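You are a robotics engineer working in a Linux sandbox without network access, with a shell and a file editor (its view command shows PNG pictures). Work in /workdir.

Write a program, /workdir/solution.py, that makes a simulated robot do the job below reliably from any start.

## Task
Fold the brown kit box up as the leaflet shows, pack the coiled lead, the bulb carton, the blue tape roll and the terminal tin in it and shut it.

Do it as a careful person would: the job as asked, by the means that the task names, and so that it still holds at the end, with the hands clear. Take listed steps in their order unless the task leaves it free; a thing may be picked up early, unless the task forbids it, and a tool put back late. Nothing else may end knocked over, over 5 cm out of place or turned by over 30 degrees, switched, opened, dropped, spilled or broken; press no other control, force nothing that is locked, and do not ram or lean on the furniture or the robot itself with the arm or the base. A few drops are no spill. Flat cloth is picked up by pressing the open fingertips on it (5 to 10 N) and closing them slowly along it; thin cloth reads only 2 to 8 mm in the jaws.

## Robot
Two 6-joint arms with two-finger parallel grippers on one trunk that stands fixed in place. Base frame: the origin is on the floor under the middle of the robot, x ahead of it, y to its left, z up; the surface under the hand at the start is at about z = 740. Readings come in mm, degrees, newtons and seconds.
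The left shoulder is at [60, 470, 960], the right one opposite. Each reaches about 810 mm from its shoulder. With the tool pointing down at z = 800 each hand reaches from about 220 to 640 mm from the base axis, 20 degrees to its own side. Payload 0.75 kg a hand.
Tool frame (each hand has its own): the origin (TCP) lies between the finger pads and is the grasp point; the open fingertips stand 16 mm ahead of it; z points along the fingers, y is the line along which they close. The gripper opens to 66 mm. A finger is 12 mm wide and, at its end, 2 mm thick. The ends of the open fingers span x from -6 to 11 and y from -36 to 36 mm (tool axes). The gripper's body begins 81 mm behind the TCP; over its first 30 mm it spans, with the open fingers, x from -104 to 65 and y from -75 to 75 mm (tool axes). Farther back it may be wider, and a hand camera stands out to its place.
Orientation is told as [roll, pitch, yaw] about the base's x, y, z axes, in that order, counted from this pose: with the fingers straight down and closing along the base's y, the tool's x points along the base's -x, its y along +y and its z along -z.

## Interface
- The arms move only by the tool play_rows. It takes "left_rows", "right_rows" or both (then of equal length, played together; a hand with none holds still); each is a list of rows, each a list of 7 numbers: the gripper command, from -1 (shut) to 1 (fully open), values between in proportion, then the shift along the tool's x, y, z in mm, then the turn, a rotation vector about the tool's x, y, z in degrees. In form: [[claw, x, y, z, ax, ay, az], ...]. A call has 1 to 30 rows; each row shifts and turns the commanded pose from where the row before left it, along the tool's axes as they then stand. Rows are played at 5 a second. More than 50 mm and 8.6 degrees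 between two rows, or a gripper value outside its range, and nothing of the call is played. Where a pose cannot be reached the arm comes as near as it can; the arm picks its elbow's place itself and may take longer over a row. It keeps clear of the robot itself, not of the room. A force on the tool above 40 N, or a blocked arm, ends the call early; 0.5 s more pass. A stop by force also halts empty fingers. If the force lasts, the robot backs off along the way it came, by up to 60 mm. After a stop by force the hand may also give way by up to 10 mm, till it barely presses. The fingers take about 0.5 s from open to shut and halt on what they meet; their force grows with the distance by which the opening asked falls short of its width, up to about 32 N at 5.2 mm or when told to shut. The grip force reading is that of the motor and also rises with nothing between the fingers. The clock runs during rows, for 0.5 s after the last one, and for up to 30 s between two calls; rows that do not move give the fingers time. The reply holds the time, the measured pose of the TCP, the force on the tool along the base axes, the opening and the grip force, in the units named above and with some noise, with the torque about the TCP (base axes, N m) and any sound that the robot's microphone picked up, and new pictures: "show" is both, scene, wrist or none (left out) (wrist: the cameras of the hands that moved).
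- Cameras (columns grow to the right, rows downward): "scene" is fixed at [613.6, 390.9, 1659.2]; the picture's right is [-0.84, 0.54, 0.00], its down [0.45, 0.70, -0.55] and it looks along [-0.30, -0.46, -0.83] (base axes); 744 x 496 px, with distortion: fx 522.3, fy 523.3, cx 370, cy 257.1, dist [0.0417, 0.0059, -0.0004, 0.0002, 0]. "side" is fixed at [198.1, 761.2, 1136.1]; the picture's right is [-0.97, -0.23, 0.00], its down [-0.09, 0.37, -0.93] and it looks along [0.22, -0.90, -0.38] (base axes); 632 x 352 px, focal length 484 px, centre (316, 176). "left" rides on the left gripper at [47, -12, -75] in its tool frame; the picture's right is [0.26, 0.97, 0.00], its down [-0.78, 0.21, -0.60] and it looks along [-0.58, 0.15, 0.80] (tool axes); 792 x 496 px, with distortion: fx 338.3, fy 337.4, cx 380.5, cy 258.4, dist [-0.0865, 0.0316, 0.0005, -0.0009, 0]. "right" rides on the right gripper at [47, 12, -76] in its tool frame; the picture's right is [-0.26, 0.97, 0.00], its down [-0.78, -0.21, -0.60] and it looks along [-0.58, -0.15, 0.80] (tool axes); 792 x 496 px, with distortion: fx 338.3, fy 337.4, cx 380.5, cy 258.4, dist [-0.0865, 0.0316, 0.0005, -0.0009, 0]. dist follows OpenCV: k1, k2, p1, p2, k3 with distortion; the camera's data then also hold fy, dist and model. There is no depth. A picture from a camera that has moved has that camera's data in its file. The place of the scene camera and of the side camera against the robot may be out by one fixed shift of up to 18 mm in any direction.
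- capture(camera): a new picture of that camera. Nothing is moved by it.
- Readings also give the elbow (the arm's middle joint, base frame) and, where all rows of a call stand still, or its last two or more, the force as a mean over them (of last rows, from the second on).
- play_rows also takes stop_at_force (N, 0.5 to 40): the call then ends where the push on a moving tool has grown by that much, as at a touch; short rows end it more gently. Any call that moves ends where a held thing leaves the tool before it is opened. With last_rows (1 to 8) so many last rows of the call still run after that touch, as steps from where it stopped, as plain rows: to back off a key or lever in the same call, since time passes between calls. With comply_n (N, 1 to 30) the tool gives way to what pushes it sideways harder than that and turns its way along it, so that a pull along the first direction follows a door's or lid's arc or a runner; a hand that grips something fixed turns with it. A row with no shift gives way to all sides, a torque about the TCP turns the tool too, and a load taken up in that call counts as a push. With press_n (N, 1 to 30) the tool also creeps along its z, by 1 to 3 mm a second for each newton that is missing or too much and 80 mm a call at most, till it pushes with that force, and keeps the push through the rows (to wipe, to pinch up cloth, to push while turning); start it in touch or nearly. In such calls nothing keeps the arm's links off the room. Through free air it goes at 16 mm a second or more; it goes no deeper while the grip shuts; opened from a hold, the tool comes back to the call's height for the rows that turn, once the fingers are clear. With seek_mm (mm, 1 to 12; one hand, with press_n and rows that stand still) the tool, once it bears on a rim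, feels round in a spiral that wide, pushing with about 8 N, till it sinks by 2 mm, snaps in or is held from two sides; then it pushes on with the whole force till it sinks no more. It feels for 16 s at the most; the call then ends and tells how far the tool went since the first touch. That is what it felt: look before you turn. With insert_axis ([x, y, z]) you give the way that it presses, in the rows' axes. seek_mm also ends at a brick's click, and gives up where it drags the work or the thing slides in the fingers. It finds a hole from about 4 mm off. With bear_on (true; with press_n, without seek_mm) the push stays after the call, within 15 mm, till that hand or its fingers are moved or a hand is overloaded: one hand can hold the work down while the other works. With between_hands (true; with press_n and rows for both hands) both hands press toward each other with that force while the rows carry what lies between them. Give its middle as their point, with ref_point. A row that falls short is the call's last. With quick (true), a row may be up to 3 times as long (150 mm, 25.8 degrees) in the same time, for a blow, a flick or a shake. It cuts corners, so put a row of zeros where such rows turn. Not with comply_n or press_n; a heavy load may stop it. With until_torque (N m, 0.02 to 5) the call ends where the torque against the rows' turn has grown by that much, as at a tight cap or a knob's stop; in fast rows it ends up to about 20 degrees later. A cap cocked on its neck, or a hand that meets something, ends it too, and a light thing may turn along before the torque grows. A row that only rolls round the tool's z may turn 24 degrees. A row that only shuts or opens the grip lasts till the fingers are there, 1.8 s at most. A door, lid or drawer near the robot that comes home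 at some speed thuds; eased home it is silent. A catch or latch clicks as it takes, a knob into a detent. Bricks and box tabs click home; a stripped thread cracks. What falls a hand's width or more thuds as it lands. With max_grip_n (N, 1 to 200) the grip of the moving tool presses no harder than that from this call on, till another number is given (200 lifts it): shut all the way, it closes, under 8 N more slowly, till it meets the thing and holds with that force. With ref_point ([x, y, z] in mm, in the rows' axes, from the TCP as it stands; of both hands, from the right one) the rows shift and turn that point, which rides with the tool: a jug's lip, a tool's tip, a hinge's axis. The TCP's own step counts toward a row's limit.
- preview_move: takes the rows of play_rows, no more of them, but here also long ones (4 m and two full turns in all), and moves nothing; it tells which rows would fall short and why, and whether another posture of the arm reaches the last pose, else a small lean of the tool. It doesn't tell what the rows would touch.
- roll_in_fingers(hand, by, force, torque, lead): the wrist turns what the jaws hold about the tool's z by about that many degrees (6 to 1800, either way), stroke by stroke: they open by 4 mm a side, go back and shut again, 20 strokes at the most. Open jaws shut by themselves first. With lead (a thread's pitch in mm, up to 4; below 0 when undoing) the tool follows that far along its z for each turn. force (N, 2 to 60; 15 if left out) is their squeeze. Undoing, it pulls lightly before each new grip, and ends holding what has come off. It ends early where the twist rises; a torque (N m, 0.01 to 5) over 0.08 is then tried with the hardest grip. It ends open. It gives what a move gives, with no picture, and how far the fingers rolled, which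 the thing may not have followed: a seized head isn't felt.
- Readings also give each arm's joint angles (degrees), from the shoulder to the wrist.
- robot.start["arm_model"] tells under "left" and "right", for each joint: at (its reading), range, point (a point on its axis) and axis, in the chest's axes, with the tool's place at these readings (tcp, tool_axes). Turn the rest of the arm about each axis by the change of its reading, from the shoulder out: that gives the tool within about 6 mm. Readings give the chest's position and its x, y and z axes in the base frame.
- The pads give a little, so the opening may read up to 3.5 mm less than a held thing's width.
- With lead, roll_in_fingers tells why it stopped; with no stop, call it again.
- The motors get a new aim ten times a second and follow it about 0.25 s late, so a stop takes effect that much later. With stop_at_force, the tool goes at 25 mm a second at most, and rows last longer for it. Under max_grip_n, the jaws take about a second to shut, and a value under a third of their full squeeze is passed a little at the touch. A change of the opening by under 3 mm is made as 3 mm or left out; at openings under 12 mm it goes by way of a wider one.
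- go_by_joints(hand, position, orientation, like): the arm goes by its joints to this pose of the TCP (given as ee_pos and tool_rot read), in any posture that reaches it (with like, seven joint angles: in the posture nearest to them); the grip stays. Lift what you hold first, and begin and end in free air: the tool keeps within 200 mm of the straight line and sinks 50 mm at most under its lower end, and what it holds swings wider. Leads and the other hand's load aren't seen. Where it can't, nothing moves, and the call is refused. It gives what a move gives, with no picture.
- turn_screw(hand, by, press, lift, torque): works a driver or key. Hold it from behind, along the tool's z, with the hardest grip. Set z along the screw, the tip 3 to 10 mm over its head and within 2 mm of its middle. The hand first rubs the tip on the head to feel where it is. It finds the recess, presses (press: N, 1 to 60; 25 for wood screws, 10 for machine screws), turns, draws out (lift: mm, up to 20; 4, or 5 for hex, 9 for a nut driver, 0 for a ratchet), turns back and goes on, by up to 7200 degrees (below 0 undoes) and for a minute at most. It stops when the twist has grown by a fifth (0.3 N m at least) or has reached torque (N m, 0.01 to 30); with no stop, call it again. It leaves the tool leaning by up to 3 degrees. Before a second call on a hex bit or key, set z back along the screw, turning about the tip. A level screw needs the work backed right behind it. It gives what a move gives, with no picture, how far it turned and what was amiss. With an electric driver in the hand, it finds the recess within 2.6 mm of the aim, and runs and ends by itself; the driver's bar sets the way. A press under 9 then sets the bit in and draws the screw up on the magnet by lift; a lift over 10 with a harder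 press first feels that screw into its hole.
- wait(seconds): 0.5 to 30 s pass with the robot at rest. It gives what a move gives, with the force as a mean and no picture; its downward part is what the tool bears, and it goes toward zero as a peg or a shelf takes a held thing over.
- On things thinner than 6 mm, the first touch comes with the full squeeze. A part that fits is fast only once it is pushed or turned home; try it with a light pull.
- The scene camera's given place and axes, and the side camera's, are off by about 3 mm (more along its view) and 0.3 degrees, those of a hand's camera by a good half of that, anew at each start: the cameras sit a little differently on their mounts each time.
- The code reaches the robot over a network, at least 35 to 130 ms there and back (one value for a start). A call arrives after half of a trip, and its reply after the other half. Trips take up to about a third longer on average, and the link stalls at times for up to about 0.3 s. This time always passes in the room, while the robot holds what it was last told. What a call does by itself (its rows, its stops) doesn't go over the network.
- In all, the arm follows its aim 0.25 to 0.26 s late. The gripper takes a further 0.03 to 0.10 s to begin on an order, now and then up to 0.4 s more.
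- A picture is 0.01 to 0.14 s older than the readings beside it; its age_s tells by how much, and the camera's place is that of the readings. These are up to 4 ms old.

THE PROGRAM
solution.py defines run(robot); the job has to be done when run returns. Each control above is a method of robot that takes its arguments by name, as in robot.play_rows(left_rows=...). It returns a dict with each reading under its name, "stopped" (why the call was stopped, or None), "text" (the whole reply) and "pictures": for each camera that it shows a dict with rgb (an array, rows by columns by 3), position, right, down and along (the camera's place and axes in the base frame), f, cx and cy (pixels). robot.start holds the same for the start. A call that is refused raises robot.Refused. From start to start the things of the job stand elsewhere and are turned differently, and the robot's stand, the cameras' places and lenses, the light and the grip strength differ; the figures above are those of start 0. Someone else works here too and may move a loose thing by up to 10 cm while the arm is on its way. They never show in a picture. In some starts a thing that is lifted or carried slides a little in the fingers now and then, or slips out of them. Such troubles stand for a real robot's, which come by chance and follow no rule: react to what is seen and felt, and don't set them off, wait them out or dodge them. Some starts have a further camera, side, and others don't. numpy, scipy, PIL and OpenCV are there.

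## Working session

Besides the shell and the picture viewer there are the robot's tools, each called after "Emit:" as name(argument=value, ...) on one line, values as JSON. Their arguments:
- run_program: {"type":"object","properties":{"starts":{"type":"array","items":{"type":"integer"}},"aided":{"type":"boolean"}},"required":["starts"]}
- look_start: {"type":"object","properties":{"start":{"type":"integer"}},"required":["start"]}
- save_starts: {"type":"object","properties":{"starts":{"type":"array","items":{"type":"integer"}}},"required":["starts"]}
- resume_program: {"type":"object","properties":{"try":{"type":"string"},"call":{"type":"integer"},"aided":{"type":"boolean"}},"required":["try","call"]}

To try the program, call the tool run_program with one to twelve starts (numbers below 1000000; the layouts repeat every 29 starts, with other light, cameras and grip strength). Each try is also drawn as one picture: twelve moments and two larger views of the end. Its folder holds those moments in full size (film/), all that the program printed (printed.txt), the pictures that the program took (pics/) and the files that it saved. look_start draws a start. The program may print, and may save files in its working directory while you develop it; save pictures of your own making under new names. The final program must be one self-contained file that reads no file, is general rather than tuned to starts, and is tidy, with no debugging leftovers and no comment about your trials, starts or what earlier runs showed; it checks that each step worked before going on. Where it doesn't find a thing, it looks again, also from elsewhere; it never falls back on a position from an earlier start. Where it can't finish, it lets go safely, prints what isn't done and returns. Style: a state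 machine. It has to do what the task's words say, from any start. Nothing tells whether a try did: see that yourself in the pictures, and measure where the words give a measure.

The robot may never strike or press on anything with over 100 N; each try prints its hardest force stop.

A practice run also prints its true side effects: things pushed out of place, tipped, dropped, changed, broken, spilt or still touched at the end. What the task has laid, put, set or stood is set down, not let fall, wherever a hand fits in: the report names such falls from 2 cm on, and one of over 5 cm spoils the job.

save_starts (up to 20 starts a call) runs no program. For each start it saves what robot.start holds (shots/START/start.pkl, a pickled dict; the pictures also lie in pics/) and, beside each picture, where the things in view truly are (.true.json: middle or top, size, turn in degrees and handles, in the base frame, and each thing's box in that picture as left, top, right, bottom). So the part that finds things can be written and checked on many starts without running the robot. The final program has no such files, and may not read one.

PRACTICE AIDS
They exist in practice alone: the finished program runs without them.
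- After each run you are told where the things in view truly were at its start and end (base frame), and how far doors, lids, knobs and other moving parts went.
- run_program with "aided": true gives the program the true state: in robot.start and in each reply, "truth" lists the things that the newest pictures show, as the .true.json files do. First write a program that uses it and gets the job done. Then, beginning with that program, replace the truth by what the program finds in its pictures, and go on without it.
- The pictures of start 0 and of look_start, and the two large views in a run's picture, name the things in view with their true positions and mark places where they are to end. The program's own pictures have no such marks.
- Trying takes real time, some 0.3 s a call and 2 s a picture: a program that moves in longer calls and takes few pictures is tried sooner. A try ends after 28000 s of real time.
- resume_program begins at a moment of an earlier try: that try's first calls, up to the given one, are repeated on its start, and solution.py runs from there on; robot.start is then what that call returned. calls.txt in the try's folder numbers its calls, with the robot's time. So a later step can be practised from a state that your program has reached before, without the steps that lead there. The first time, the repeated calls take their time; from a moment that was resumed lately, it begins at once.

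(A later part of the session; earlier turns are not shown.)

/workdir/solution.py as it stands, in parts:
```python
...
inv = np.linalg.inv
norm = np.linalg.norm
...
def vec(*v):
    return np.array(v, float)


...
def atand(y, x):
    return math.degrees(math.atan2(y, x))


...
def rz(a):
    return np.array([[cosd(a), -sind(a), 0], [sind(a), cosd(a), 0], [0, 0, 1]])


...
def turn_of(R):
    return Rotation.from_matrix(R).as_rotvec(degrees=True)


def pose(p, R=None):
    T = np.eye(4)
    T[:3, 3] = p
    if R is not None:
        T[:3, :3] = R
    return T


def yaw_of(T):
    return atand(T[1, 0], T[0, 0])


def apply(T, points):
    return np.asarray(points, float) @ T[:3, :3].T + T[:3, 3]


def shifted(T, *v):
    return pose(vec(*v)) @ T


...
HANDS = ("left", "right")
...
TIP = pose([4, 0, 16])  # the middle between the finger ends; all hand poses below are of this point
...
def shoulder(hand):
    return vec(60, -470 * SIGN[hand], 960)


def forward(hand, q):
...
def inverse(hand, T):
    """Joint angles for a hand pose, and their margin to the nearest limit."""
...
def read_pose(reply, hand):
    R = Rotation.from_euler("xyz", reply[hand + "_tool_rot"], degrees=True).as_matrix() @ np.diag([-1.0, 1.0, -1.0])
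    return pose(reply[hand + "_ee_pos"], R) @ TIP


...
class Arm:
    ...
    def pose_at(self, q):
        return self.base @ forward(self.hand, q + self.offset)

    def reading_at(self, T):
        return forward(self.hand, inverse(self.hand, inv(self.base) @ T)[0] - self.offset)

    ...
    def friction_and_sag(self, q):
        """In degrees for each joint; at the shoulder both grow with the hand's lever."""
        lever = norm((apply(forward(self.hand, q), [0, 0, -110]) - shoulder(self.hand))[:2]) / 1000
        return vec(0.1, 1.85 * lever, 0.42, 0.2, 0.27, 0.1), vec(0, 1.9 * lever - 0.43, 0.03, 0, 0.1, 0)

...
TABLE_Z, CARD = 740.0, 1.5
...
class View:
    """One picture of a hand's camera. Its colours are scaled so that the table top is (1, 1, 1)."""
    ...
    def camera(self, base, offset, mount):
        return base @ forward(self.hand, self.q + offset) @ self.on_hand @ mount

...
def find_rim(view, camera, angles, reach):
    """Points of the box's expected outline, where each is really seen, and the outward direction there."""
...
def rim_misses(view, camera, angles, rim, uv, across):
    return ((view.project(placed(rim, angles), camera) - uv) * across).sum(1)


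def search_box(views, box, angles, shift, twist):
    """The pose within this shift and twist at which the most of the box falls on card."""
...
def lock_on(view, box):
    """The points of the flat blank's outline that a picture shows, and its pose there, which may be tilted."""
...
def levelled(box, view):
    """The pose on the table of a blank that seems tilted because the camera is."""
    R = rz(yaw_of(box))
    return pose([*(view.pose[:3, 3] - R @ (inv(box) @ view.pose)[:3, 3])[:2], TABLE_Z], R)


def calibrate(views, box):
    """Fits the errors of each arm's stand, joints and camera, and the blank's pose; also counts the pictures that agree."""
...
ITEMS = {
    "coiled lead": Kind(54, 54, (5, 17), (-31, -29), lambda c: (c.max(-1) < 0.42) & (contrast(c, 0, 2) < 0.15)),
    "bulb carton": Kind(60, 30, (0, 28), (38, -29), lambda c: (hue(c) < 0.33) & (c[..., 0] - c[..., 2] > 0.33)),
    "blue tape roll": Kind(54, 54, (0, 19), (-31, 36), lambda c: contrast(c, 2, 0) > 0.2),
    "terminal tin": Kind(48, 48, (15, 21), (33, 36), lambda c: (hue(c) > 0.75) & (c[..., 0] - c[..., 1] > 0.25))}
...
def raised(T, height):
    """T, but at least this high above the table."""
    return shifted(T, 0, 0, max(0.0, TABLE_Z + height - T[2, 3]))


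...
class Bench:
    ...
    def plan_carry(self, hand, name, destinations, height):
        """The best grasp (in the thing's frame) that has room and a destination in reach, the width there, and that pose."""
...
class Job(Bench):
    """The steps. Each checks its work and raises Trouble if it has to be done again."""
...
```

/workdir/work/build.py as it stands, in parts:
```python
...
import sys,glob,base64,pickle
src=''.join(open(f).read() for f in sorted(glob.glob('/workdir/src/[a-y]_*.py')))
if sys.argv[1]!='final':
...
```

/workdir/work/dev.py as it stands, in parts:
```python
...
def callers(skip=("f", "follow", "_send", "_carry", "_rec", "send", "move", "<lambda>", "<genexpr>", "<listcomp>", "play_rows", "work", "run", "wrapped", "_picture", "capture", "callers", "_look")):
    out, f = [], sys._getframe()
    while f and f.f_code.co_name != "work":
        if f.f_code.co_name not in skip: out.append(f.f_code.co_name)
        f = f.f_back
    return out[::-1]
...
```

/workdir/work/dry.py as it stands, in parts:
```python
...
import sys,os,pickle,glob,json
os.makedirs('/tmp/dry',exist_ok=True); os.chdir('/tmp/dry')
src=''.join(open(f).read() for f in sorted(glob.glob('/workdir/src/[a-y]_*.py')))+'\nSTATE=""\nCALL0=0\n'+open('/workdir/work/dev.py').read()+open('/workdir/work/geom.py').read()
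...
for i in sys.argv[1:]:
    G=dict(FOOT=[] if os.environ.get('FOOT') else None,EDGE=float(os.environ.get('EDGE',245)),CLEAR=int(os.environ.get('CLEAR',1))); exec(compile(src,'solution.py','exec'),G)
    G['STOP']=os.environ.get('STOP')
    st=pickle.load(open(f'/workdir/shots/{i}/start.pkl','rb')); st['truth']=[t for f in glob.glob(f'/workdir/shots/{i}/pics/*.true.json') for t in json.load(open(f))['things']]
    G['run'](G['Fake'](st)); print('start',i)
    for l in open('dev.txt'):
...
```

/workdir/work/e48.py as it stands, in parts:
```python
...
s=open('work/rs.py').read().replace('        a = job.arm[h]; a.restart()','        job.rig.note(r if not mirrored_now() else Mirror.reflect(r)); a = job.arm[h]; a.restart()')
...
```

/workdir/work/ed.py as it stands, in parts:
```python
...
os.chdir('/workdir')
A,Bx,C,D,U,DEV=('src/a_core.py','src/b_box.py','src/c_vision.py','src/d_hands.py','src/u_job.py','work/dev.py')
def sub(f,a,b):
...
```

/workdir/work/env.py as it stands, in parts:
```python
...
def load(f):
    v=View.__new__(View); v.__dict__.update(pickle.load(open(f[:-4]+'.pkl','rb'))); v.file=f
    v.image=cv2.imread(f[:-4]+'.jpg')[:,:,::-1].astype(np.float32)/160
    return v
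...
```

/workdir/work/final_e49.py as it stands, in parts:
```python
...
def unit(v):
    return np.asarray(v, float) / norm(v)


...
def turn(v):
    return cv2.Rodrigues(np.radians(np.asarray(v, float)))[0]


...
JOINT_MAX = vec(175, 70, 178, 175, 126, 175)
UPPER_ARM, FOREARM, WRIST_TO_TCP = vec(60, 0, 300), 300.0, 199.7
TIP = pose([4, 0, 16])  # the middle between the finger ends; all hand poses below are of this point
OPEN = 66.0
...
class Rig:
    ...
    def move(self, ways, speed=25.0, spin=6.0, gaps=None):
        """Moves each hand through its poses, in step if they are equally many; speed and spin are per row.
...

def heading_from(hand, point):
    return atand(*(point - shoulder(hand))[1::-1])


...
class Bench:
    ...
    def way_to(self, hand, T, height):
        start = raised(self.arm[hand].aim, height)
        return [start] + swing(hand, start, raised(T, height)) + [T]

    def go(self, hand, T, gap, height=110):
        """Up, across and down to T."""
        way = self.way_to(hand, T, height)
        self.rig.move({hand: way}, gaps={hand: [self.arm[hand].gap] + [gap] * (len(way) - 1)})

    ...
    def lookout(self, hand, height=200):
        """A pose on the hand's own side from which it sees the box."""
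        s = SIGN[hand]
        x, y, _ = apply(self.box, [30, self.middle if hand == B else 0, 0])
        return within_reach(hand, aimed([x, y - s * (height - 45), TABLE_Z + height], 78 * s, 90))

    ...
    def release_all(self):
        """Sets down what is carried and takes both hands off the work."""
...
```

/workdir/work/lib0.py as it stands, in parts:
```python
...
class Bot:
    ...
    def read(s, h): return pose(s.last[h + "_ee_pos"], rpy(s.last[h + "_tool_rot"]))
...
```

View /workdir/work/a.png

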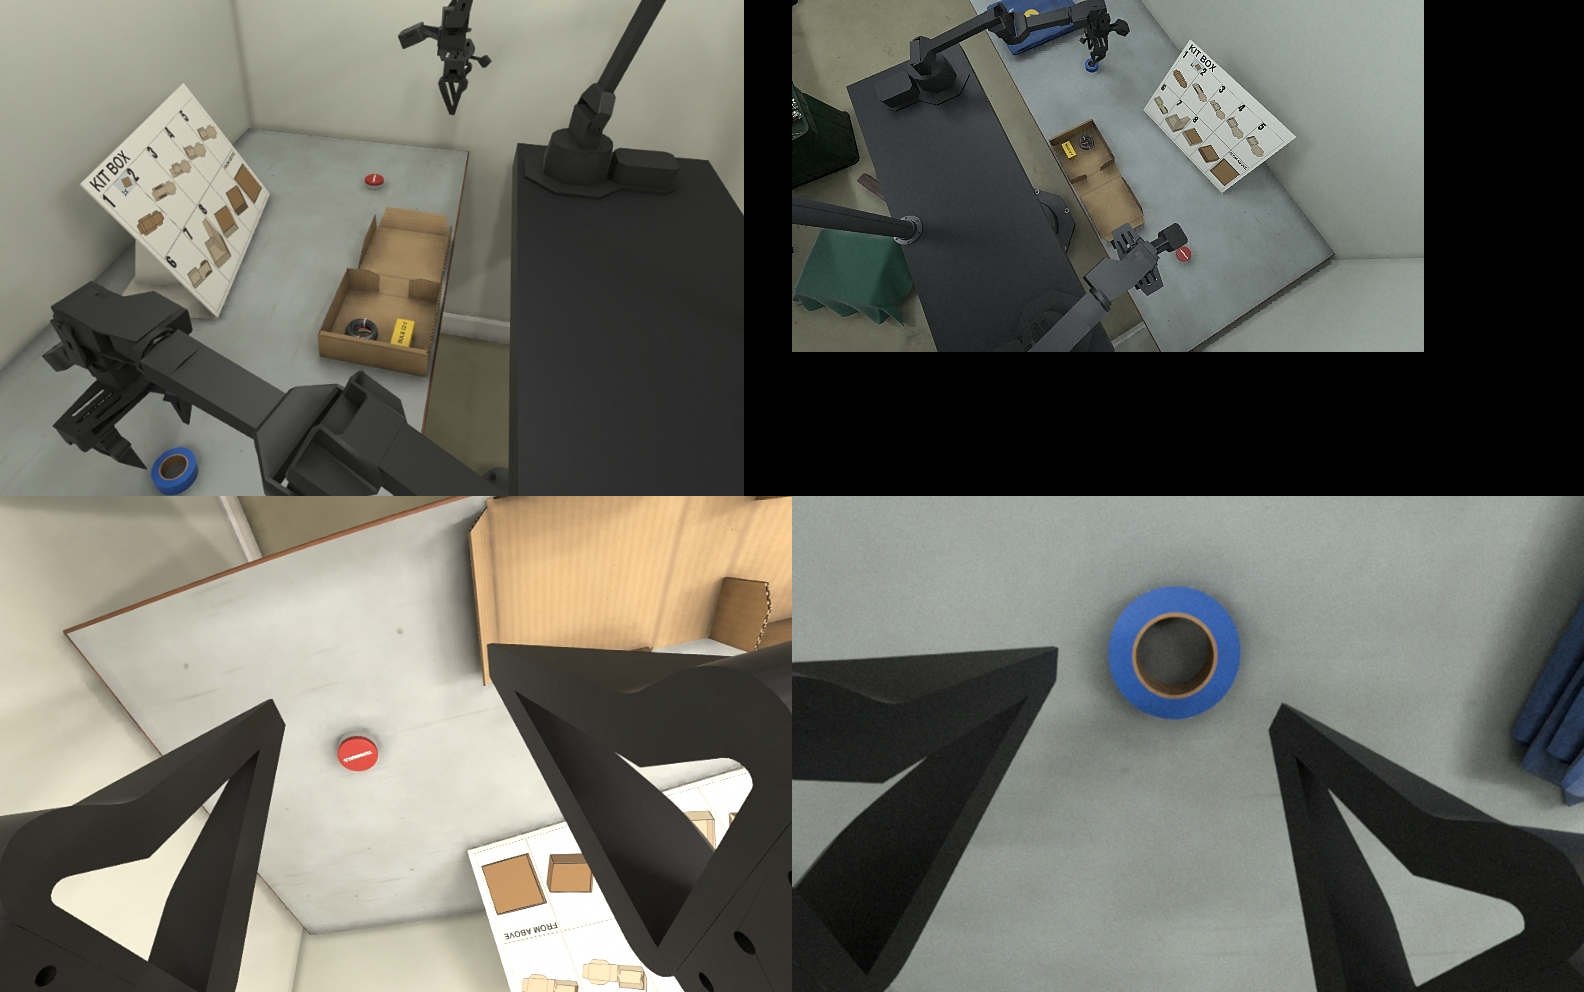

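Emit:
save_starts(starts=[188])

```text
shots/188: start.pkl, pics/000_scene.true.json, pics/000_right.true.json, pics/000_left.true.json, pics/000_side.true.json
```

```bash
cd /workdir; cat > work/re188.py <<'E'
import pickle,json,sys,types
from PIL import Image
exec(open('/workdir/solution.py').read())
np.set_printoptions(precision=1,suppress=True,linewidth=170)
st=pickle.load(open('/workdir/shots/188/start.pkl','rb'))
D='/workdir/runs/086_start188/pics/'
class R:
    start=st
    class Refused(Exception): pass
job=Job(R())
def camR(s):
    u,_,v=np.linalg.svd(np.column_stack([s["right"],s["down"],s["along"]])); return u@v
M={h:read_pose(st,h)[:3,:3].T@camR(st['pictures'][h]) for h in HANDS}
def view(n):
    h=n.split('_')[1]; s=json.load(open(D+n+'.json')); s['rgb']=np.array(Image.open(D+n+'.png').convert('RGB'))
    job.arm[h].reading=pose([0,0,0],camR(s)@M[h].T); return View(s,job.arm[h])
first=[view('002_left'),view('005_right')]
found=[(*lock_on(v,search_box([v],pose([430,0,TABLE_Z]),{},260,180)),v) for v in first]
rim,box,v=max(found,key=lambda s:len(s[0][0])); box=levelled(box,v); print(box[:3,3],yaw_of(box))
for L,Rr in (((9,12,14,17,20),(25,27,30,32,35)),((44,47,49,52,55),(59,62,64,67,69)),((77,79,82,84,87),(91,93,95,98,100))):
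    views=first+[view(f'{k:03}_left') for k in L]+[view(f'{k:03}_right') for k in Rr]
    errors,box,ag=calibrate(views,box)
    print('agree',ag,box[:3,3],yaw_of(box))
    for h in HANDS:
        print(h,errors[h][1],apply(errors[h][0],shoulder(h))-shoulder(h))
        out=[]
        for v in views:
            if v.hand==h:
                c=inv(box)@v.camera(*errors[h]); rim=find_rim(v,c,{},4); r=rim_misses(v,c,{},*rim)/3; out.append((int((abs(r)<.4).sum()),len(r)))
        print('    ',out)
pickle.dump(errors,open('/workdir/work/err188.pkl','wb'))
E
time python3 work/re188.py
```

```text
[ 409.8 -129.4  740. ] 154.57503217716155
agree 4 [ 443.1 -126.6  740. ] 159.02095778760528
left [ 1.4  0.5 -0.3 -6.7  3.8  5. ] [-0.2 -4.1  0.2]
     [(203, 203), (36, 63), (110, 130), (108, 115), (56, 62), (85, 123)]
right [ 0.4  0.   0.2 -0.8  0.3 -0.1] [ 0.   4.1 -1.7]
     [(158, 159), (111, 112), (56, 60), (89, 89), (105, 106), (80, 80)]
agree 4 [ 443.1 -127.2  740. ] 159.30440379540124
left [ 1.2 -0.4  0.6 -6.2  3.3  5.3] [-0.2 -2.8  0.7]
     [(171, 201), (4, 13), (72, 106), (109, 111), (61, 61), (105, 108)]
right [ 0.5  0.   0.1 -0.9  0.4 -0.3] [ 0.2  2.8 -2.2]
     [(157, 159), (41, 41), (41, 45), (114, 114), (112, 112), (88, 88)]
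agree 5 [ 442.7 -126.   740. ] 159.2100564346596
left [ 1.4 -0.5  0.9 -6.5  3.3  5.3] [-0.2 -3.8 -1.6]
     [(202, 204), (1, 7), (70, 98), (117, 117), (53, 62), (115, 120)]
right [ 0.6 -0.1  0.3 -0.8  0.2 -0.2] [ 0.2  3.7 -1.6]
     [(158, 159), (22, 31), (97, 97), (107, 107), (100, 100), (66, 67)]
real	0m36.318s
user	0m39.460s
sys	0m0.883s
```

```bash
cd /workdir; cat > work/re188b.py <<'E'
import pickle,json,sys,types
exec(open('/workdir/solution.py').read())
np.set_printoptions(precision=1,suppress=True,linewidth=170)
st=pickle.load(open('/workdir/shots/188/start.pkl','rb'))
class R:
    start=st
    class Refused(Exception): pass
job=Job(R()); errors=pickle.load(open('/workdir/work/err188.pkl','rb'))
for h,a in job.arm.items(): a.base,a.offset,a.mount=errors[h]
job.box=pose([381,-2,740],rz(179)); job.edge=pose([288,0,740])
job.angles={"front":90,"top":86,"inner":93,("side",1):90,("side",-1):90}
job.items={"coiled lead":pose([417,22,740]),"bulb carton":pose([348,23,740],rz(90)),"blue tape roll":pose([594,312,740]),"terminal tin":pose([507,-481,740])}
name="blue tape roll"
def destinations(_, item, grasp, cost):
    for side in (1, -1) if cost < 25 else ():
        slot = job.box @ pose([*ITEMS[name].slot, CARD], rz(90 + 90 * side - atand(grasp[1, 1], grasp[0, 1])))
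        yield slot @ pose(-item[:3, 3]) @ grasp
g,w,goal=job.plan_carry(F,name,destinations,66)
T=job.items[name]@g; a=job.arm[F]
print('along',T[:3,2]*100,'goal along',goal[:3,2]*100)
for nm,P in (('grasp',T),('back50',T@pose([0,0,-50])),('raised',raised(T@pose([0,0,-50]),95)),('up70',shifted(T,0,0,70)),('goal',goal),('goal up',raised(goal,73)),('goal back',raised(goal@pose([0,0,-65]),95))):
    q,m=inverse(F,inv(a.base)@P); print(nm,P[:3,3],q-a.offset,round(m,1),(a.reading_at(P)@inv(TIP))[:3,3])
print('now',a.pose_at(vec(14.3,63.8,30.5,7.5,92.2,-5.5))[:3,2:].T*[[100],[1]])
# force that the joints' friction reads as, against the elbow's angle
for q3 in (24,27,30,35,40,45,50,60,70):
    q=vec(14,63-(q3-30)/2,q3,0,90-(q3-30)/2,0); T0=forward(F,q)
    J=np.array([np.r_[(forward(F,q+d)[:3,3]-T0[:3,3])/1000,np.radians(turn_of(forward(F,q+d)[:3,:3]@T0[:3,:3].T))] for d in np.eye(6)*.01]).T/np.radians(.01)
    tau=a.friction_and_sag(q)[0]*a.STIFFNESS
    worst=max(norm(np.linalg.solve(J.T,tau*vec(1,s2,s3,1,s5,1))[:3]) for s2 in (1,-1) for s3 in (1,-1) for s5 in (1,-1))
    print(q3,round(inverse(F,T0)[1],1),round(worst,1))
E
python3 work/re188b.py; grep -n "reaches(\|within_reach(\|inverse(" solution.py
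```

```text
along [ 16.7  -4.9 -98.5] goal along [ -0.3 -17.4 -98.5]
grasp [594.7 311.8 747. ] [14.7 49.1 71.   7.3 46.3 -6.2] 21.4 [610.  306.5 767.9]
back50 [586.3 314.3 796.2] [14.7 42.5 73.2  7.3 50.6 -6.2] 28.0 [601.5 308.1 817.5]
raised [586.3 314.3 835. ] [14.6 39.2 71.3  7.3 55.8 -6.1] 31.3 [601.2 307.3 856.6]
up70 [594.7 311.8 817. ] [14.6 42.4 69.1  7.3 54.8 -6.1] 28.1 [609.5 305.1 838.5]
goal [411.4 -39.2 748.5] [ 51.9  65.   37.6  13.6  65.5 -45.1] 5.4 [416.4 -53.8 775.7]
goal up [411.4 -39.2 813. ] [ 51.9  60.4  34.3  13.3  73.3 -44.2] 6.6 [415.3 -53.5 840.5]
goal back [411.6 -27.9 835. ] [ 51.1  55.8  39.2  13.4  73.2 -44.9] 9.5 [415.7 -42.2 862.5]
now [[-17.2   4.  -98.4]
 [590.6 315.1 803.7]]
24 1.9 142.8
27 2.8 115.5
30 4.0 97.0
35 6.5 76.5
40 9.4 63.2
45 13.0 53.9
50 17.0 46.9
60 22.0 37.4
70 27.0 31.0
136:def inverse(hand, T):
180:        self.q = inverse(self.hand, self.reading)[0]
190:        return forward(self.hand, inverse(self.hand, inv(self.base) @ T)[0] - self.offset)
204:    def reaches(self, *poses, spare=1.5):
205:        return all(margin > spare and q[4] > 14 for q, margin in (inverse(self.hand, inv(self.base) @ T) for T in poses))
208:        solved = [inverse(self.hand, inv(self.base) @ T) for T in aims]
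438:        self.q = inverse(arm.hand, pose(shot["position"], u @ v) @ inv(self.on_hand))[0]
837:    a, b = inverse(hand, A)[0], inverse(hand, B)[0]
857:def within_reach(hand, T):
860:    while (inverse(hand, T)[1] < 5 or apply(T, [-125, 0, -130])[0] > 650) and norm((T[:3, 3] - shoulder(hand))[:2]) > 250:
880:        yield within_reach(hand, pose(target - R @ (unit([-0.35, 0, 0.93]) * distance + CAMERA_PLACE[hand]), R))
904:        if (arm.reaches(T, shifted(T, 0, 0, 70), raised(T @ pose([0, 0, -50]), 95))
967:        return within_reach(hand, aimed([x, y - s * (height - 45), TABLE_Z + height], 78 * s, 90))
1010:                self.rig.move({hand: back if inverse(hand, back)[1] > 1 else shifted(arm.aim, 0, 0, 45)}, 10)
1044:        return within_reach(hand, aimed([x, y, TABLE_Z + 260], 0, 97))
1075:                    if arm.reaches(goal, raised(goal, height + 7), raised(goal @ pose([0, 0, -65]), 95), spare=4):
```

```bash
cd /workdir; nproc; python3 - <<'E'
s=open('/workdir/work/dry.py').read()
s=s.replace("""            for h in HANDS:
                if h+'_rows' in kw and FOOT is not None""","""            for h in HANDS:
                if h+'_rows' in kw:
                    e=inverse(h,s.T[h]@TIP)[0][2]
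                    if e<31: k='.'.join(c for c in callers() if c not in ('move','follow','send','<lambda>','settle','grip','bear')); ELB[k]=min(round(e),ELB.get(k,99))
            for h in HANDS:
                if h+'_rows' in kw and FOOT is not None""")
s=s.replace("G=dict(FOOT","G=dict(ELB={},FOOT").replace("float(os.environ.get('EDGE',245))","float(os.environ.get('EDGE',{14:288,24:296,28:340}.get(int(i),245)))")
s=s.replace("os.makedirs('/tmp/dry',exist_ok=True); os.chdir('/tmp/dry')","DD='/tmp/dry/'+sys.argv[1]; os.makedirs(DD,exist_ok=True); os.chdir(DD)")
s=s.replace("print('start',i)","print('start',i,G['ELB'])")
open('/workdir/work/dry2.py','w').write(s)
E
cd work; time (seq 0 28 | OMP_NUM_THREADS=1 OPENBLAS_NUM_THREADS=1 CLEAR=0 xargs -P 4 -I{} sh -c 'timeout 200 python3 dry2.py {} | cut -c1-250 | sed "s/  lead.*//" | tr "\n" " " > /tmp/dry/out{}.txt'); for i in $(seq 0 28); do cat /tmp/dry/out$i.txt; echo; done
```

```text
2
start 0 {} END 449 1257s 
start 1 {} END 453 1274s 
start 2 {'pack.carry_item.go': 30} END 462 1287s 
start 3 {} END 450 1264s 
start 4 {} END 440 1234s 
start 5 {'make_room.set_aside.carry_item.go': 30} END 449 1260s 
start 6 {} END 449 1254s 
start 7 {} END 449 1249s 
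start 8 {} END 450 1265s 
start 9 {} END 449 1255s 
start 10 {'make_room.set_aside.carry_item.go': 31} END 447 1250s 
start 11 {} END 448 1246s 
start 12 {'make_room.set_aside.carry_item.go': 28, 'pack.carry_item.go': 30} END 449 1254s 
start 13 {} END 437 1226s 
start 14 {} END 448 1252s 
start 15 {} END 440 1244s 
start 16 {} END 448 1248s 
start 17 {} END 448 1251s 
start 18 {'make_room.set_aside.carry_item.go': 26} END 451 1258s 
start 19 {} END 452 1265s 
start 20 {'pack.carry_item.go': 29} END 451 1264s 
start 21 {'make_room.set_aside.carry_item.go': 24} END 460 1268s 
start 22 {} END 448 1248s 
start 23 {} END 461 1277s 
start 24 {} END 450 1267s 
start 25 {} END 460 1275s 
start 26 {} END 449 1261s 
start 27 {'make_room.set_aside.carry_item.go': 29} END 451 1268s 
start 28 {} END 436 1219s 
real	0m35.856s
user	1m7.909s
sys	0m1.264s
```

```bash
cd /workdir; python3 - <<'E'
def sub(p,old,new):
    p='/workdir/src/'+p; s=open(p).read(); assert s.count(old)==1,(p,old); open(p,'w').write(s.replace(old,new))
sub('a_core.py',"""UPPER_ARM, FOREARM, WRIST_TO_TCP =""","""ELBOW_MIN = 32  # with a straighter elbow the joints' friction reads as a great force on the tool
UPPER_ARM, FOREARM, WRIST_TO_TCP =""")
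sub('a_core.py',"""        return all(margin > spare and q[4] > 14 for q, margin in (inverse(self.hand, inv(self.base) @ T) for T in poses))
""","""        solved = (inverse(self.hand, inv(self.base) @ T) for T in poses)
        return all(margin > spare and q[2] > ELBOW_MIN and q[4] > 14 for q, margin in solved)
""")
sub('d_hands.py',"""def heading_from(hand, point):""","""def drawn_in(hand, T):
    \"\"\"T, drawn toward the shoulder just till the elbow is well bent.\"\"\"
    while inverse(hand, T)[0][2] < ELBOW_MIN:
        T = shifted(T, *(2 * unit((shoulder(hand) - T[:3, 3]) * [1, 1, 0])))
    return T


def heading_from(hand, point):""")
sub('u_job.py',"""        start = raised(self.arm[hand].aim, height)
""","""        start = drawn_in(hand, raised(self.arm[hand].aim, height))
""")
sub('u_job.py',"""                self.rig.move({hand: back if inverse(hand, back)[1] > 1 else shifted(arm.aim, 0, 0, 45)}, 10)
""","""                back = back if inverse(hand, back)[1] > 1 else shifted(arm.aim, 0, 0, 45)
                self.rig.move({hand: drawn_in(hand, back)}, 10)
""")
E
python3 work/build.py final; diff solution.py work/final_e49.py; mkdir -p work/src_e50; cp src/*.py work/src_e50/
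cat > work/re188c.py <<'E'
import pickle,sys
exec(open(sys.argv[1]).read())
np.set_printoptions(precision=1,suppress=True,linewidth=170)
st=pickle.load(open('/workdir/shots/188/start.pkl','rb'))
st.update(left_ee_pos=[608.3,302.9,820.2],left_tool_rot=[-8.1,5.6,-20.0],right_ee_pos=[331.9,-405.3,1000.3],right_tool_rot=[1.4,0,-1])
class R:
    start=st; T={h:read_pose(st,h)@inv(TIP) for h in HANDS}
    class Refused(Exception): pass
    def play_rows(s,**kw):
        r=dict(st,text="",stopped=None); el=[]
        for h in HANDS:
            for row in kw.get(h+'_rows',[]):
                s.T[h]=s.T[h]@pose(row[1:4],turn(row[4:])); el.append(round(inverse(h,s.T[h]@TIP)[0][2]))
            r[h+'_ee_pos']=s.T[h][:3,3]; r[h+'_tool_rot']=Rotation.from_matrix(s.T[h][:3,:3]@np.diag([-1.,1,-1])).as_euler('xyz',degrees=True)
        print('  elbow',el); return r
job=Job(R()); errors=pickle.load(open('/workdir/work/err188.pkl','rb'))
for h,a in job.arm.items(): a.base,a.offset,a.mount=errors[h]
job.box=pose([381,-2,740],rz(179))
try:
    job.release_all(); job.go(F,job.lookout(F),OPEN); print('free')
except Trouble as t: print(t)
E
echo OLD; python3 work/re188c.py work/final_e49.py; echo NEW; python3 work/re188c.py solution.py
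cd work; sed -i 's/if e<31/if e<33/' dry2.py; seq 0 28 | OMP_NUM_THREADS=1 OPENBLAS_NUM_THREADS=1 CLEAR=0 xargs -P 3 -I{} sh -c 'timeout 200 python3 dry2.py {} | cut -c1-250 | sed "s/  lead.*//" | tr "\n" " " > /tmp/dry/out{}.txt'; for i in $(seq 0 28); do cat /tmp/dry/out$i.txt; echo; done
```

```text
118d117
< ELBOW_MIN = 32  # with a straighter elbow the joints' friction reads as a great force on the tool
206,207c205
<         solved = (inverse(self.hand, inv(self.base) @ T) for T in poses)
<         return all(margin > spare and q[2] > ELBOW_MIN and q[4] > 14 for q, margin in solved)
---
>         return all(margin > spare and q[4] > 14 for q, margin in (inverse(self.hand, inv(self.base) @ T) for T in poses))
867,873d864
< def drawn_in(hand, T):
<     """T, drawn toward the shoulder just till the elbow is well bent."""
<     while inverse(hand, T)[0][2] < ELBOW_MIN:
<         T = shifted(T, *(2 * unit((shoulder(hand) - T[:3, 3]) * [1, 1, 0])))
<     return T
< 
< 
961c952
<         start = drawn_in(hand, raised(self.arm[hand].aim, height))
---
>         start = raised(self.arm[hand].aim, height)
1019,1020c1010
<                 back = back if inverse(hand, back)[1] > 1 else shifted(arm.aim, 0, 0, 45)
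<                 self.rig.move({hand: drawn_in(hand, back)}, 10)
---
>                 self.rig.move({hand: back if inverse(hand, back)[1] > 1 else shifted(arm.aim, 0, 0, 45)}, 10)
OLD
  elbow [117, 117, 117]
  elbow [31, 31, 31]
  elbow [29, 28, 26, 25, 22]
  elbow [22, 36, 44, 50, 55, 60, 64, 68, 71, 74, 76, 78, 80, 82, 84, 85, 86, 87, 88, 88]
free
NEW
  elbow [117, 117, 117]
  elbow [31, 31, 31]
  elbow [32, 32, 33, 33, 33]
  elbow [33, 43, 51, 57, 62, 66, 70, 73, 76, 79, 81, 83, 85, 86, 87, 88, 88]
free
start 0 {'calibrate_arms.views_from.go': 32} END 449 1255s 
start 1 {'calibrate_arms.views_from.go': 32} END 453 1274s 
start 2 {} END 462 1286s 
start 3 {'calibrate_arms.views_from.go': 33} END 450 1265s 
start 4 {'calibrate_arms.views_from.go': 33} END 440 1234s 
start 5 {} END 448 1251s 
start 6 {'pack.carry_item.go': 33} END 449 1252s 
start 7 {'calibrate_arms.views_from.go': 32} END 461 1280s 
start 8 {'calibrate_arms.views_from.go': 32} END 450 1263s 
start 9 {'calibrate_arms.views_from.go': 32} END 449 1255s 
start 10 {'calibrate_arms.views_from.go': 33} END 447 1249s 
start 11 {} END 448 1246s 
start 12 {} END 449 1255s 
start 13 {} END 437 1226s 
start 14 {'calibrate_arms.views_from.go': 32} END 448 1250s 
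start 15 {} END 440 1244s 
start 16 {'calibrate_arms.views_from.go': 33} END 448 1248s 
start 17 {'calibrate_arms.views_from.go': 33} END 448 1250s 
start 18 {'make_room.set_aside.carry_item.go': 33} END 452 1265s 
start 19 {'calibrate_arms.views_from.go': 32, '_survey.survey_table.views_from.go': 33} END 452 1265s 
start 20 {'calibrate_arms.views_from.go': 33} END 451 1263s 
start 21 {'calibrate_arms.views_from.go': 33, 'make_room.set_aside.carry_item.go': 33} END 459 1264s 
start 22 {} END 448 1248s 
start 23 {'calibrate_arms.views_from.go': 33} END 461 1277s 
start 24 {} END 450 1267s 
start 25 {} END 460 1275s 
start 26 {'calibrate_arms.views_from.go': 33} END 449 1259s 
start 27 {'calibrate_arms.views_from.go': 33} END 451 1269s 
start 28 {'calibrate_arms.views_from.go': 32} END 436 1219s 
```

Emit:
run_program(starts=[188,205,208,181,184,186,217,192,194,195,230,260])

```text
start 188: the program ran to its end; ended at 1244 s after 590 calls; force stops 0; side effects: none; picture: runs/089_start188/film.png
truly, at the start (base frame, mm): brown kit box middle [448.0, -132.0, 741.0], turned 159.0 degrees; coiled lead middle [426.0, 118.0, 750.0], turned 132.0 degrees; brown kit box inside top [448.0, -133.0, 742.0], turned 159.0 degrees; bulb carton middle [449.0, 233.0, 754.0], turned -30.0 degrees; blue tape roll middle [529.0, 129.0, 749.0], turned -43.0 degrees; terminal tin middle [507.0, -481.0, 750.0], turned -83.0 degrees; brown kit box right side middle [343.0, -91.0, 741.0], turned to -0.0 degrees (shut 90.0, open 0.0); brown kit box right back ear middle [303.0, -195.0, 741.0], turned to 0.0 degrees (shut 90.0, open 0.0); brown kit box back wall middle [408.0, -236.0, 741.0], turned to -0.0 degrees (shut 90.0, open 0.0); brown kit box right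 front ear middle [384.0, 13.0, 741.0], turned to -0.0 degrees (shut 90.0, open 0.0); brown kit box right lid wing middle [272.0, -303.0, 741.0], turned to 0.0 degrees (shut 90.0, open 0.0); brown kit box front wall middle [489.0, -27.0, 741.0], turned to -0.0 degrees (shut 90.0, open 0.0); brown kit box lid middle [369.0, -336.0, 741.0], turned to -0.0 degrees (shut 90.0, open 0.0); brown kit box wall top middle [499.0, 0.0, 741.0], turned to -0.0 degrees (shut 90.0, open 0.0); brown kit box left side middle [553.0, -173.0, 741.0], turned to -0.0 degrees (shut 90.0, open 0.0); brown kit box left back ear middle [513.0, -276.0, 741.0], turned to 0.0 degrees (shut 90.0, open 0.0)
truly, at the end (base frame, mm): brown kit box middle [389.0, -6.0, 741.0], turned -180.0 degrees; coiled lead middle [421.0, 24.0, 753.0], turned 88.0 degrees; bulb carton middle [350.0, 25.0, 756.0], turned -90.0 degrees; blue tape roll middle [423.0, -40.0, 752.0], turned -93.0 degrees; terminal tin middle [355.0, -48.0, 753.0], turned -171.0 degrees; brown kit box wall top middle [389.0, 77.0, 794.0], turned to 84.5 degrees (shut 90.0, open 0.0); brown kit box lid flap middle [389.0, 71.0, 773.0], turned to 89.1 degrees (shut 90.0, open 0.0); brown kit box front wall middle [389.0, 80.0, 768.0], turned to 89.5 degrees (shut 90.0, open 0.0); brown kit box inner wall middle [389.0, 74.0, 768.0], turned to 94.7 degrees (shut 90.0, open 0.0); brown kit box left front ear middle [446.0, 78.0, 768.0], turned to 89.6 degrees (shut 90.0, open 0.0); brown kit box lid middle [389.0, -11.0, 794.0], turned to 90.9 degrees (shut 90.0, open 0.0); brown kit box back wall middle [390.0, -92.0, 768.0], turned to 88.9 degrees (shut 90.0, open 0.0); brown kit box right back ear middle [332.0, -89.0, 768.0],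 turned to 89.5 degrees (shut 90.0, open 0.0); brown kit box right lid wing middle [306.0, -8.0, 774.0], turned to 87.9 degrees (shut 90.0, open 0.0); brown kit box left back ear middle [448.0, -88.0, 768.0], turned to 89.5 degrees (shut 90.0, open 0.0); brown kit box right side middle [303.0, -6.0, 768.0], turned to 89.2 degrees (shut 90.0, open 0.0)
truly, parts that move: brown kit box right side turns from 90 (shut) to 0 (open) degrees: -0 at the start, -4.7 to 150.9 on the way, 89.2 at the end; brown kit box right back ear turns from 90 (shut) to 0 (open) degrees: 0 at the start, -40.3 to 143 on the way, 89.5 at the end; brown kit box back wall turns from 90 (shut) to 0 (open) degrees: -0 at the start, -0.7 to 90.5 on the way, 88.9 at the end; brown kit box right front ear turns from 90 (shut) to 0 (open) degrees: -0 at the start, -40.4 to 140.1 on the way, 89.6 at the end; brown kit box right lid wing turns from 90 (shut) to 0 (open) degrees: 0 at the start, 0 to 147.6 on the way, 87.9 at the end; brown kit box front wall turns from 90 (shut) to 0 (open) degrees: -0 at the start, -0.4 to 90.8 on the way, 89.5 at the end; brown kit box lid turns from 90 (shut) to 0 (open) degrees: -0 at the start, -0.4 to 90.9 on the way, 90.9 at the end; brown kit box wall top turns from 90 (shut) to 0 (open) degrees: -0 at the start, -0.1 to 99.9 on the way, 84.5 at the end

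start 205: the program ran to its end; ended at 1308 s after 649 calls; force stops 0; side effects: none; picture: runs/089_start205/film.png
truly, at the start (base frame, mm): brown kit box middle [471.0, -1.0, 741.0], turned -170.0 degrees; coiled lead middle [353.0, 231.0, 750.0], turned 61.0 degrees; brown kit box inside top [471.0, -2.0, 742.0], turned -170.0 degrees; bulb carton middle [546.0, 299.0, 754.0], turned 90.0 degrees; blue tape roll middle [651.0, 183.0, 749.0], turned -3.0 degrees; terminal tin middle [384.0, -410.0, 750.0], turned 160.0 degrees; brown kit box inner wall middle [442.0, 166.0, 741.0], turned to -0.0 degrees (shut 90.0, open 0.0); brown kit box wall top middle [447.0, 138.0, 741.0], turned to -0.0 degrees (shut 90.0, open 0.0); brown kit box front wall middle [452.0, 110.0, 741.0], turned to -0.0 degrees (shut 90.0, open 0.0); brown kit box right back ear middle [380.0, -130.0, 741.0], turned to 0.0 degrees (shut 90.0, open 0.0); brown kit box right front ear middle [341.0, 90.0, 741.0], turned to -0.0 degrees (shut 90.0, open 0.0); brown kit box right side middle [360.0, -20.0, 741.0], turned to -0.0 degrees (shut 90.0, open 0.0); brown kit box left front ear middle [562.0, 129.0, 741.0], turned to -0.0 degrees (shut 90.0, open 0.0); brown kit box right lid wing middle [409.0, -238.0, 741.0], turned to 0.0 degrees (shut 90.0, open 0.0); brown kit box back wall middle [491.0, -111.0, 741.0], turned to -0.0 degrees (shut 90.0, open 0.0); brown kit box lid middle [509.0, -217.0, 741.0], turned to 0.0 degrees (shut 90.0, open 0.0)
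truly, at the end (base frame, mm): brown kit box middle [390.0, 9.0, 741.0], turned -177.0 degrees; coiled lead middle [419.0, 42.0, 753.0], turned 4.0 degrees; brown kit box inside top [390.0, 7.0, 742.0], turned -177.0 degrees; bulb carton middle [349.0, 37.0, 756.0], turned 94.0 degrees; blue tape roll middle [424.0, -24.0, 752.0], turned -65.0 degrees; terminal tin middle [360.0, -30.0, 753.0], turned 63.0 degrees; brown kit box wall top middle [386.0, 92.0, 794.0], turned to 87.4 degrees (shut 90.0, open 0.0); brown kit box front wall middle [386.0, 95.0, 768.0], turned to 89.5 degrees (shut 90.0, open 0.0); brown kit box inner wall middle [386.0, 89.0, 768.0], turned to 93.0 degrees (shut 90.0, open 0.0); brown kit box lid flap middle [387.0, 85.0, 769.0], turned to 85.1 degrees (shut 90.0, open 0.0); brown kit box right front ear middle [330.0, 89.0, 767.0], turned to 89.6 degrees (shut 90.0, open 0.0); brown kit box left front ear middle [443.0, 94.0, 767.0], turned to 89.6 degrees (shut 90.0, open 0.0); brown kit box lid middle [391.0, 3.0, 792.0], turned to 93.3 degrees (shut 90.0, open 0.0); brown kit box back wall middle [395.0, -78.0, 768.0], turned to 87.7 degrees (shut 90.0, open 0.0); brown kit box right back ear middle [337.0, -77.0, 767.0], turned to 89.5 degrees (shut 90.0, open 0.0); brown kit box right lid wing middle [309.0, 2.0, 772.0], turned to 91.0 degrees (shut 90.0, open 0.0)
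truly, parts that move: brown kit box inner wall turns from 90 (shut) to 0 (open) degrees: -0 at the start, -3.2 to 107.2 on the way, 93 at the end; brown kit box wall top turns from 90 (shut) to 0 (open) degrees: -0 at the start, -0.4 to 98.2 on the way, 87.4 at the end; brown kit box front wall turns from 90 (shut) to 0 (open) degrees: -0 at the start, -1.4 to 90.5 on the way, 89.5 at the end; brown kit box right back ear turns from 90 (shut) to 0 (open) degrees: 0 at the start, -29 to 144.1 on the way, 89.5 at the end; brown kit box right front ear turns from 90 (shut) to 0 (open) degrees: -0 at the start, -29.1 to 139.7 on the way, 89.6 at the end; brown kit box right side turns from 90 (shut) to 0 (open) degrees: -0 at the start, -12.6 to 148.5 on the way, 90.5 at the end; brown kit box left front ear turns from 90 (shut) to 0 (open) degrees: -0 at the start, -38.3 to 140 on the way, 89.6 at the end; brown kit box right lid wing turns from 90 (shut) to 0 (open) degrees: 0 at the start, 0 to 153.1 on the way, 91 at the end

start 208: the program ran to its end; ended at 1292 s after 600 calls; force stops 0; side effects: none; picture: runs/089_start208/film.png
truly, at the start (base frame, mm): brown kit box middle [413.0, 9.0, 741.0], turned 179.0 degrees; coiled lead middle [277.0, 240.0, 750.0], turned 178.0 degrees; brown kit box inside top [413.0, 8.0, 742.0], turned 179.0 degrees; bulb carton middle [526.0, 295.0, 754.0], turned -119.0 degrees; blue tape roll middle [604.0, 184.0, 749.0], turned 116.0 degrees; terminal tin middle [328.0, -432.0, 750.0], turned 172.0 degrees; brown kit box right back ear middle [299.0, -101.0, 741.0], turned to 0.0 degrees (shut 90.0, open 0.0); brown kit box back wall middle [411.0, -103.0, 741.0], turned to -0.0 degrees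 (shut 90.0, open 0.0); brown kit box right side middle [300.0, 11.0, 741.0], turned to -0.0 degrees (shut 90.0, open 0.0); brown kit box inner wall middle [416.0, 179.0, 741.0], turned to -0.0 degrees (shut 90.0, open 0.0); brown kit box right lid wing middle [306.0, -212.0, 741.0], turned to 0.0 degrees (shut 90.0, open 0.0); brown kit box wall top middle [415.0, 150.0, 741.0], turned to -0.0 degrees (shut 90.0, open 0.0); brown kit box lid middle [409.0, -210.0, 741.0], turned to 0.0 degrees (shut 90.0, open 0.0); brown kit box front wall middle [415.0, 121.0, 741.0], turned to -0.0 degrees (shut 90.0, open 0.0); brown kit box right front ear middle [302.0, 123.0, 741.0], turned to -0.0 degrees (shut 90.0, open 0.0); brown kit box left back ear middle [524.0, -104.0, 741.0], turned to 0.0 degrees (shut 90.0, open 0.0)
truly, at the end (base frame, mm): brown kit box middle [387.0, 6.0, 741.0], turned -178.0 degrees; coiled lead middle [417.0, 39.0, 753.0], turned 137.0 degrees; brown kit box inside top [387.0, 5.0, 742.0], turned -178.0 degrees; bulb carton middle [346.0, 39.0, 756.0], turned 92.0 degrees; blue tape roll middle [419.0, -28.0, 752.0], turned -134.0 degrees; terminal tin middle [358.0, -32.0, 753.0], turned 76.0 degrees; brown kit box wall top middle [383.0, 89.0, 794.0], turned to 84.3 degrees (shut 90.0, open 0.0); brown kit box front wall middle [383.0, 92.0, 768.0], turned to 89.5 degrees (shut 90.0, open 0.0); brown kit box lid flap middle [384.0, 82.0, 771.0], turned to 85.8 degrees (shut 90.0, open 0.0); brown kit box inner wall middle [383.0, 86.0, 768.0], turned to 96.1 degrees (shut 90.0, open 0.0); brown kit box right front ear middle [326.0, 87.0, 767.0], turned to 89.6 degrees (shut 90.0, open 0.0); brown kit box left front ear middle [440.0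, 91.0, 767.0], turned to 89.6 degrees (shut 90.0, open 0.0); brown kit box lid middle [387.0, 0.0, 793.0], turned to 92.7 degrees (shut 90.0, open 0.0); brown kit box back wall middle [390.0, -81.0, 768.0], turned to 87.7 degrees (shut 90.0, open 0.0); brown kit box right lid wing middle [305.0, 0.0, 773.0], turned to 89.8 degrees (shut 90.0, open 0.0); brown kit box right side middle [301.0, 2.0, 768.0], turned to 89.9 degrees (shut 90.0, open 0.0)
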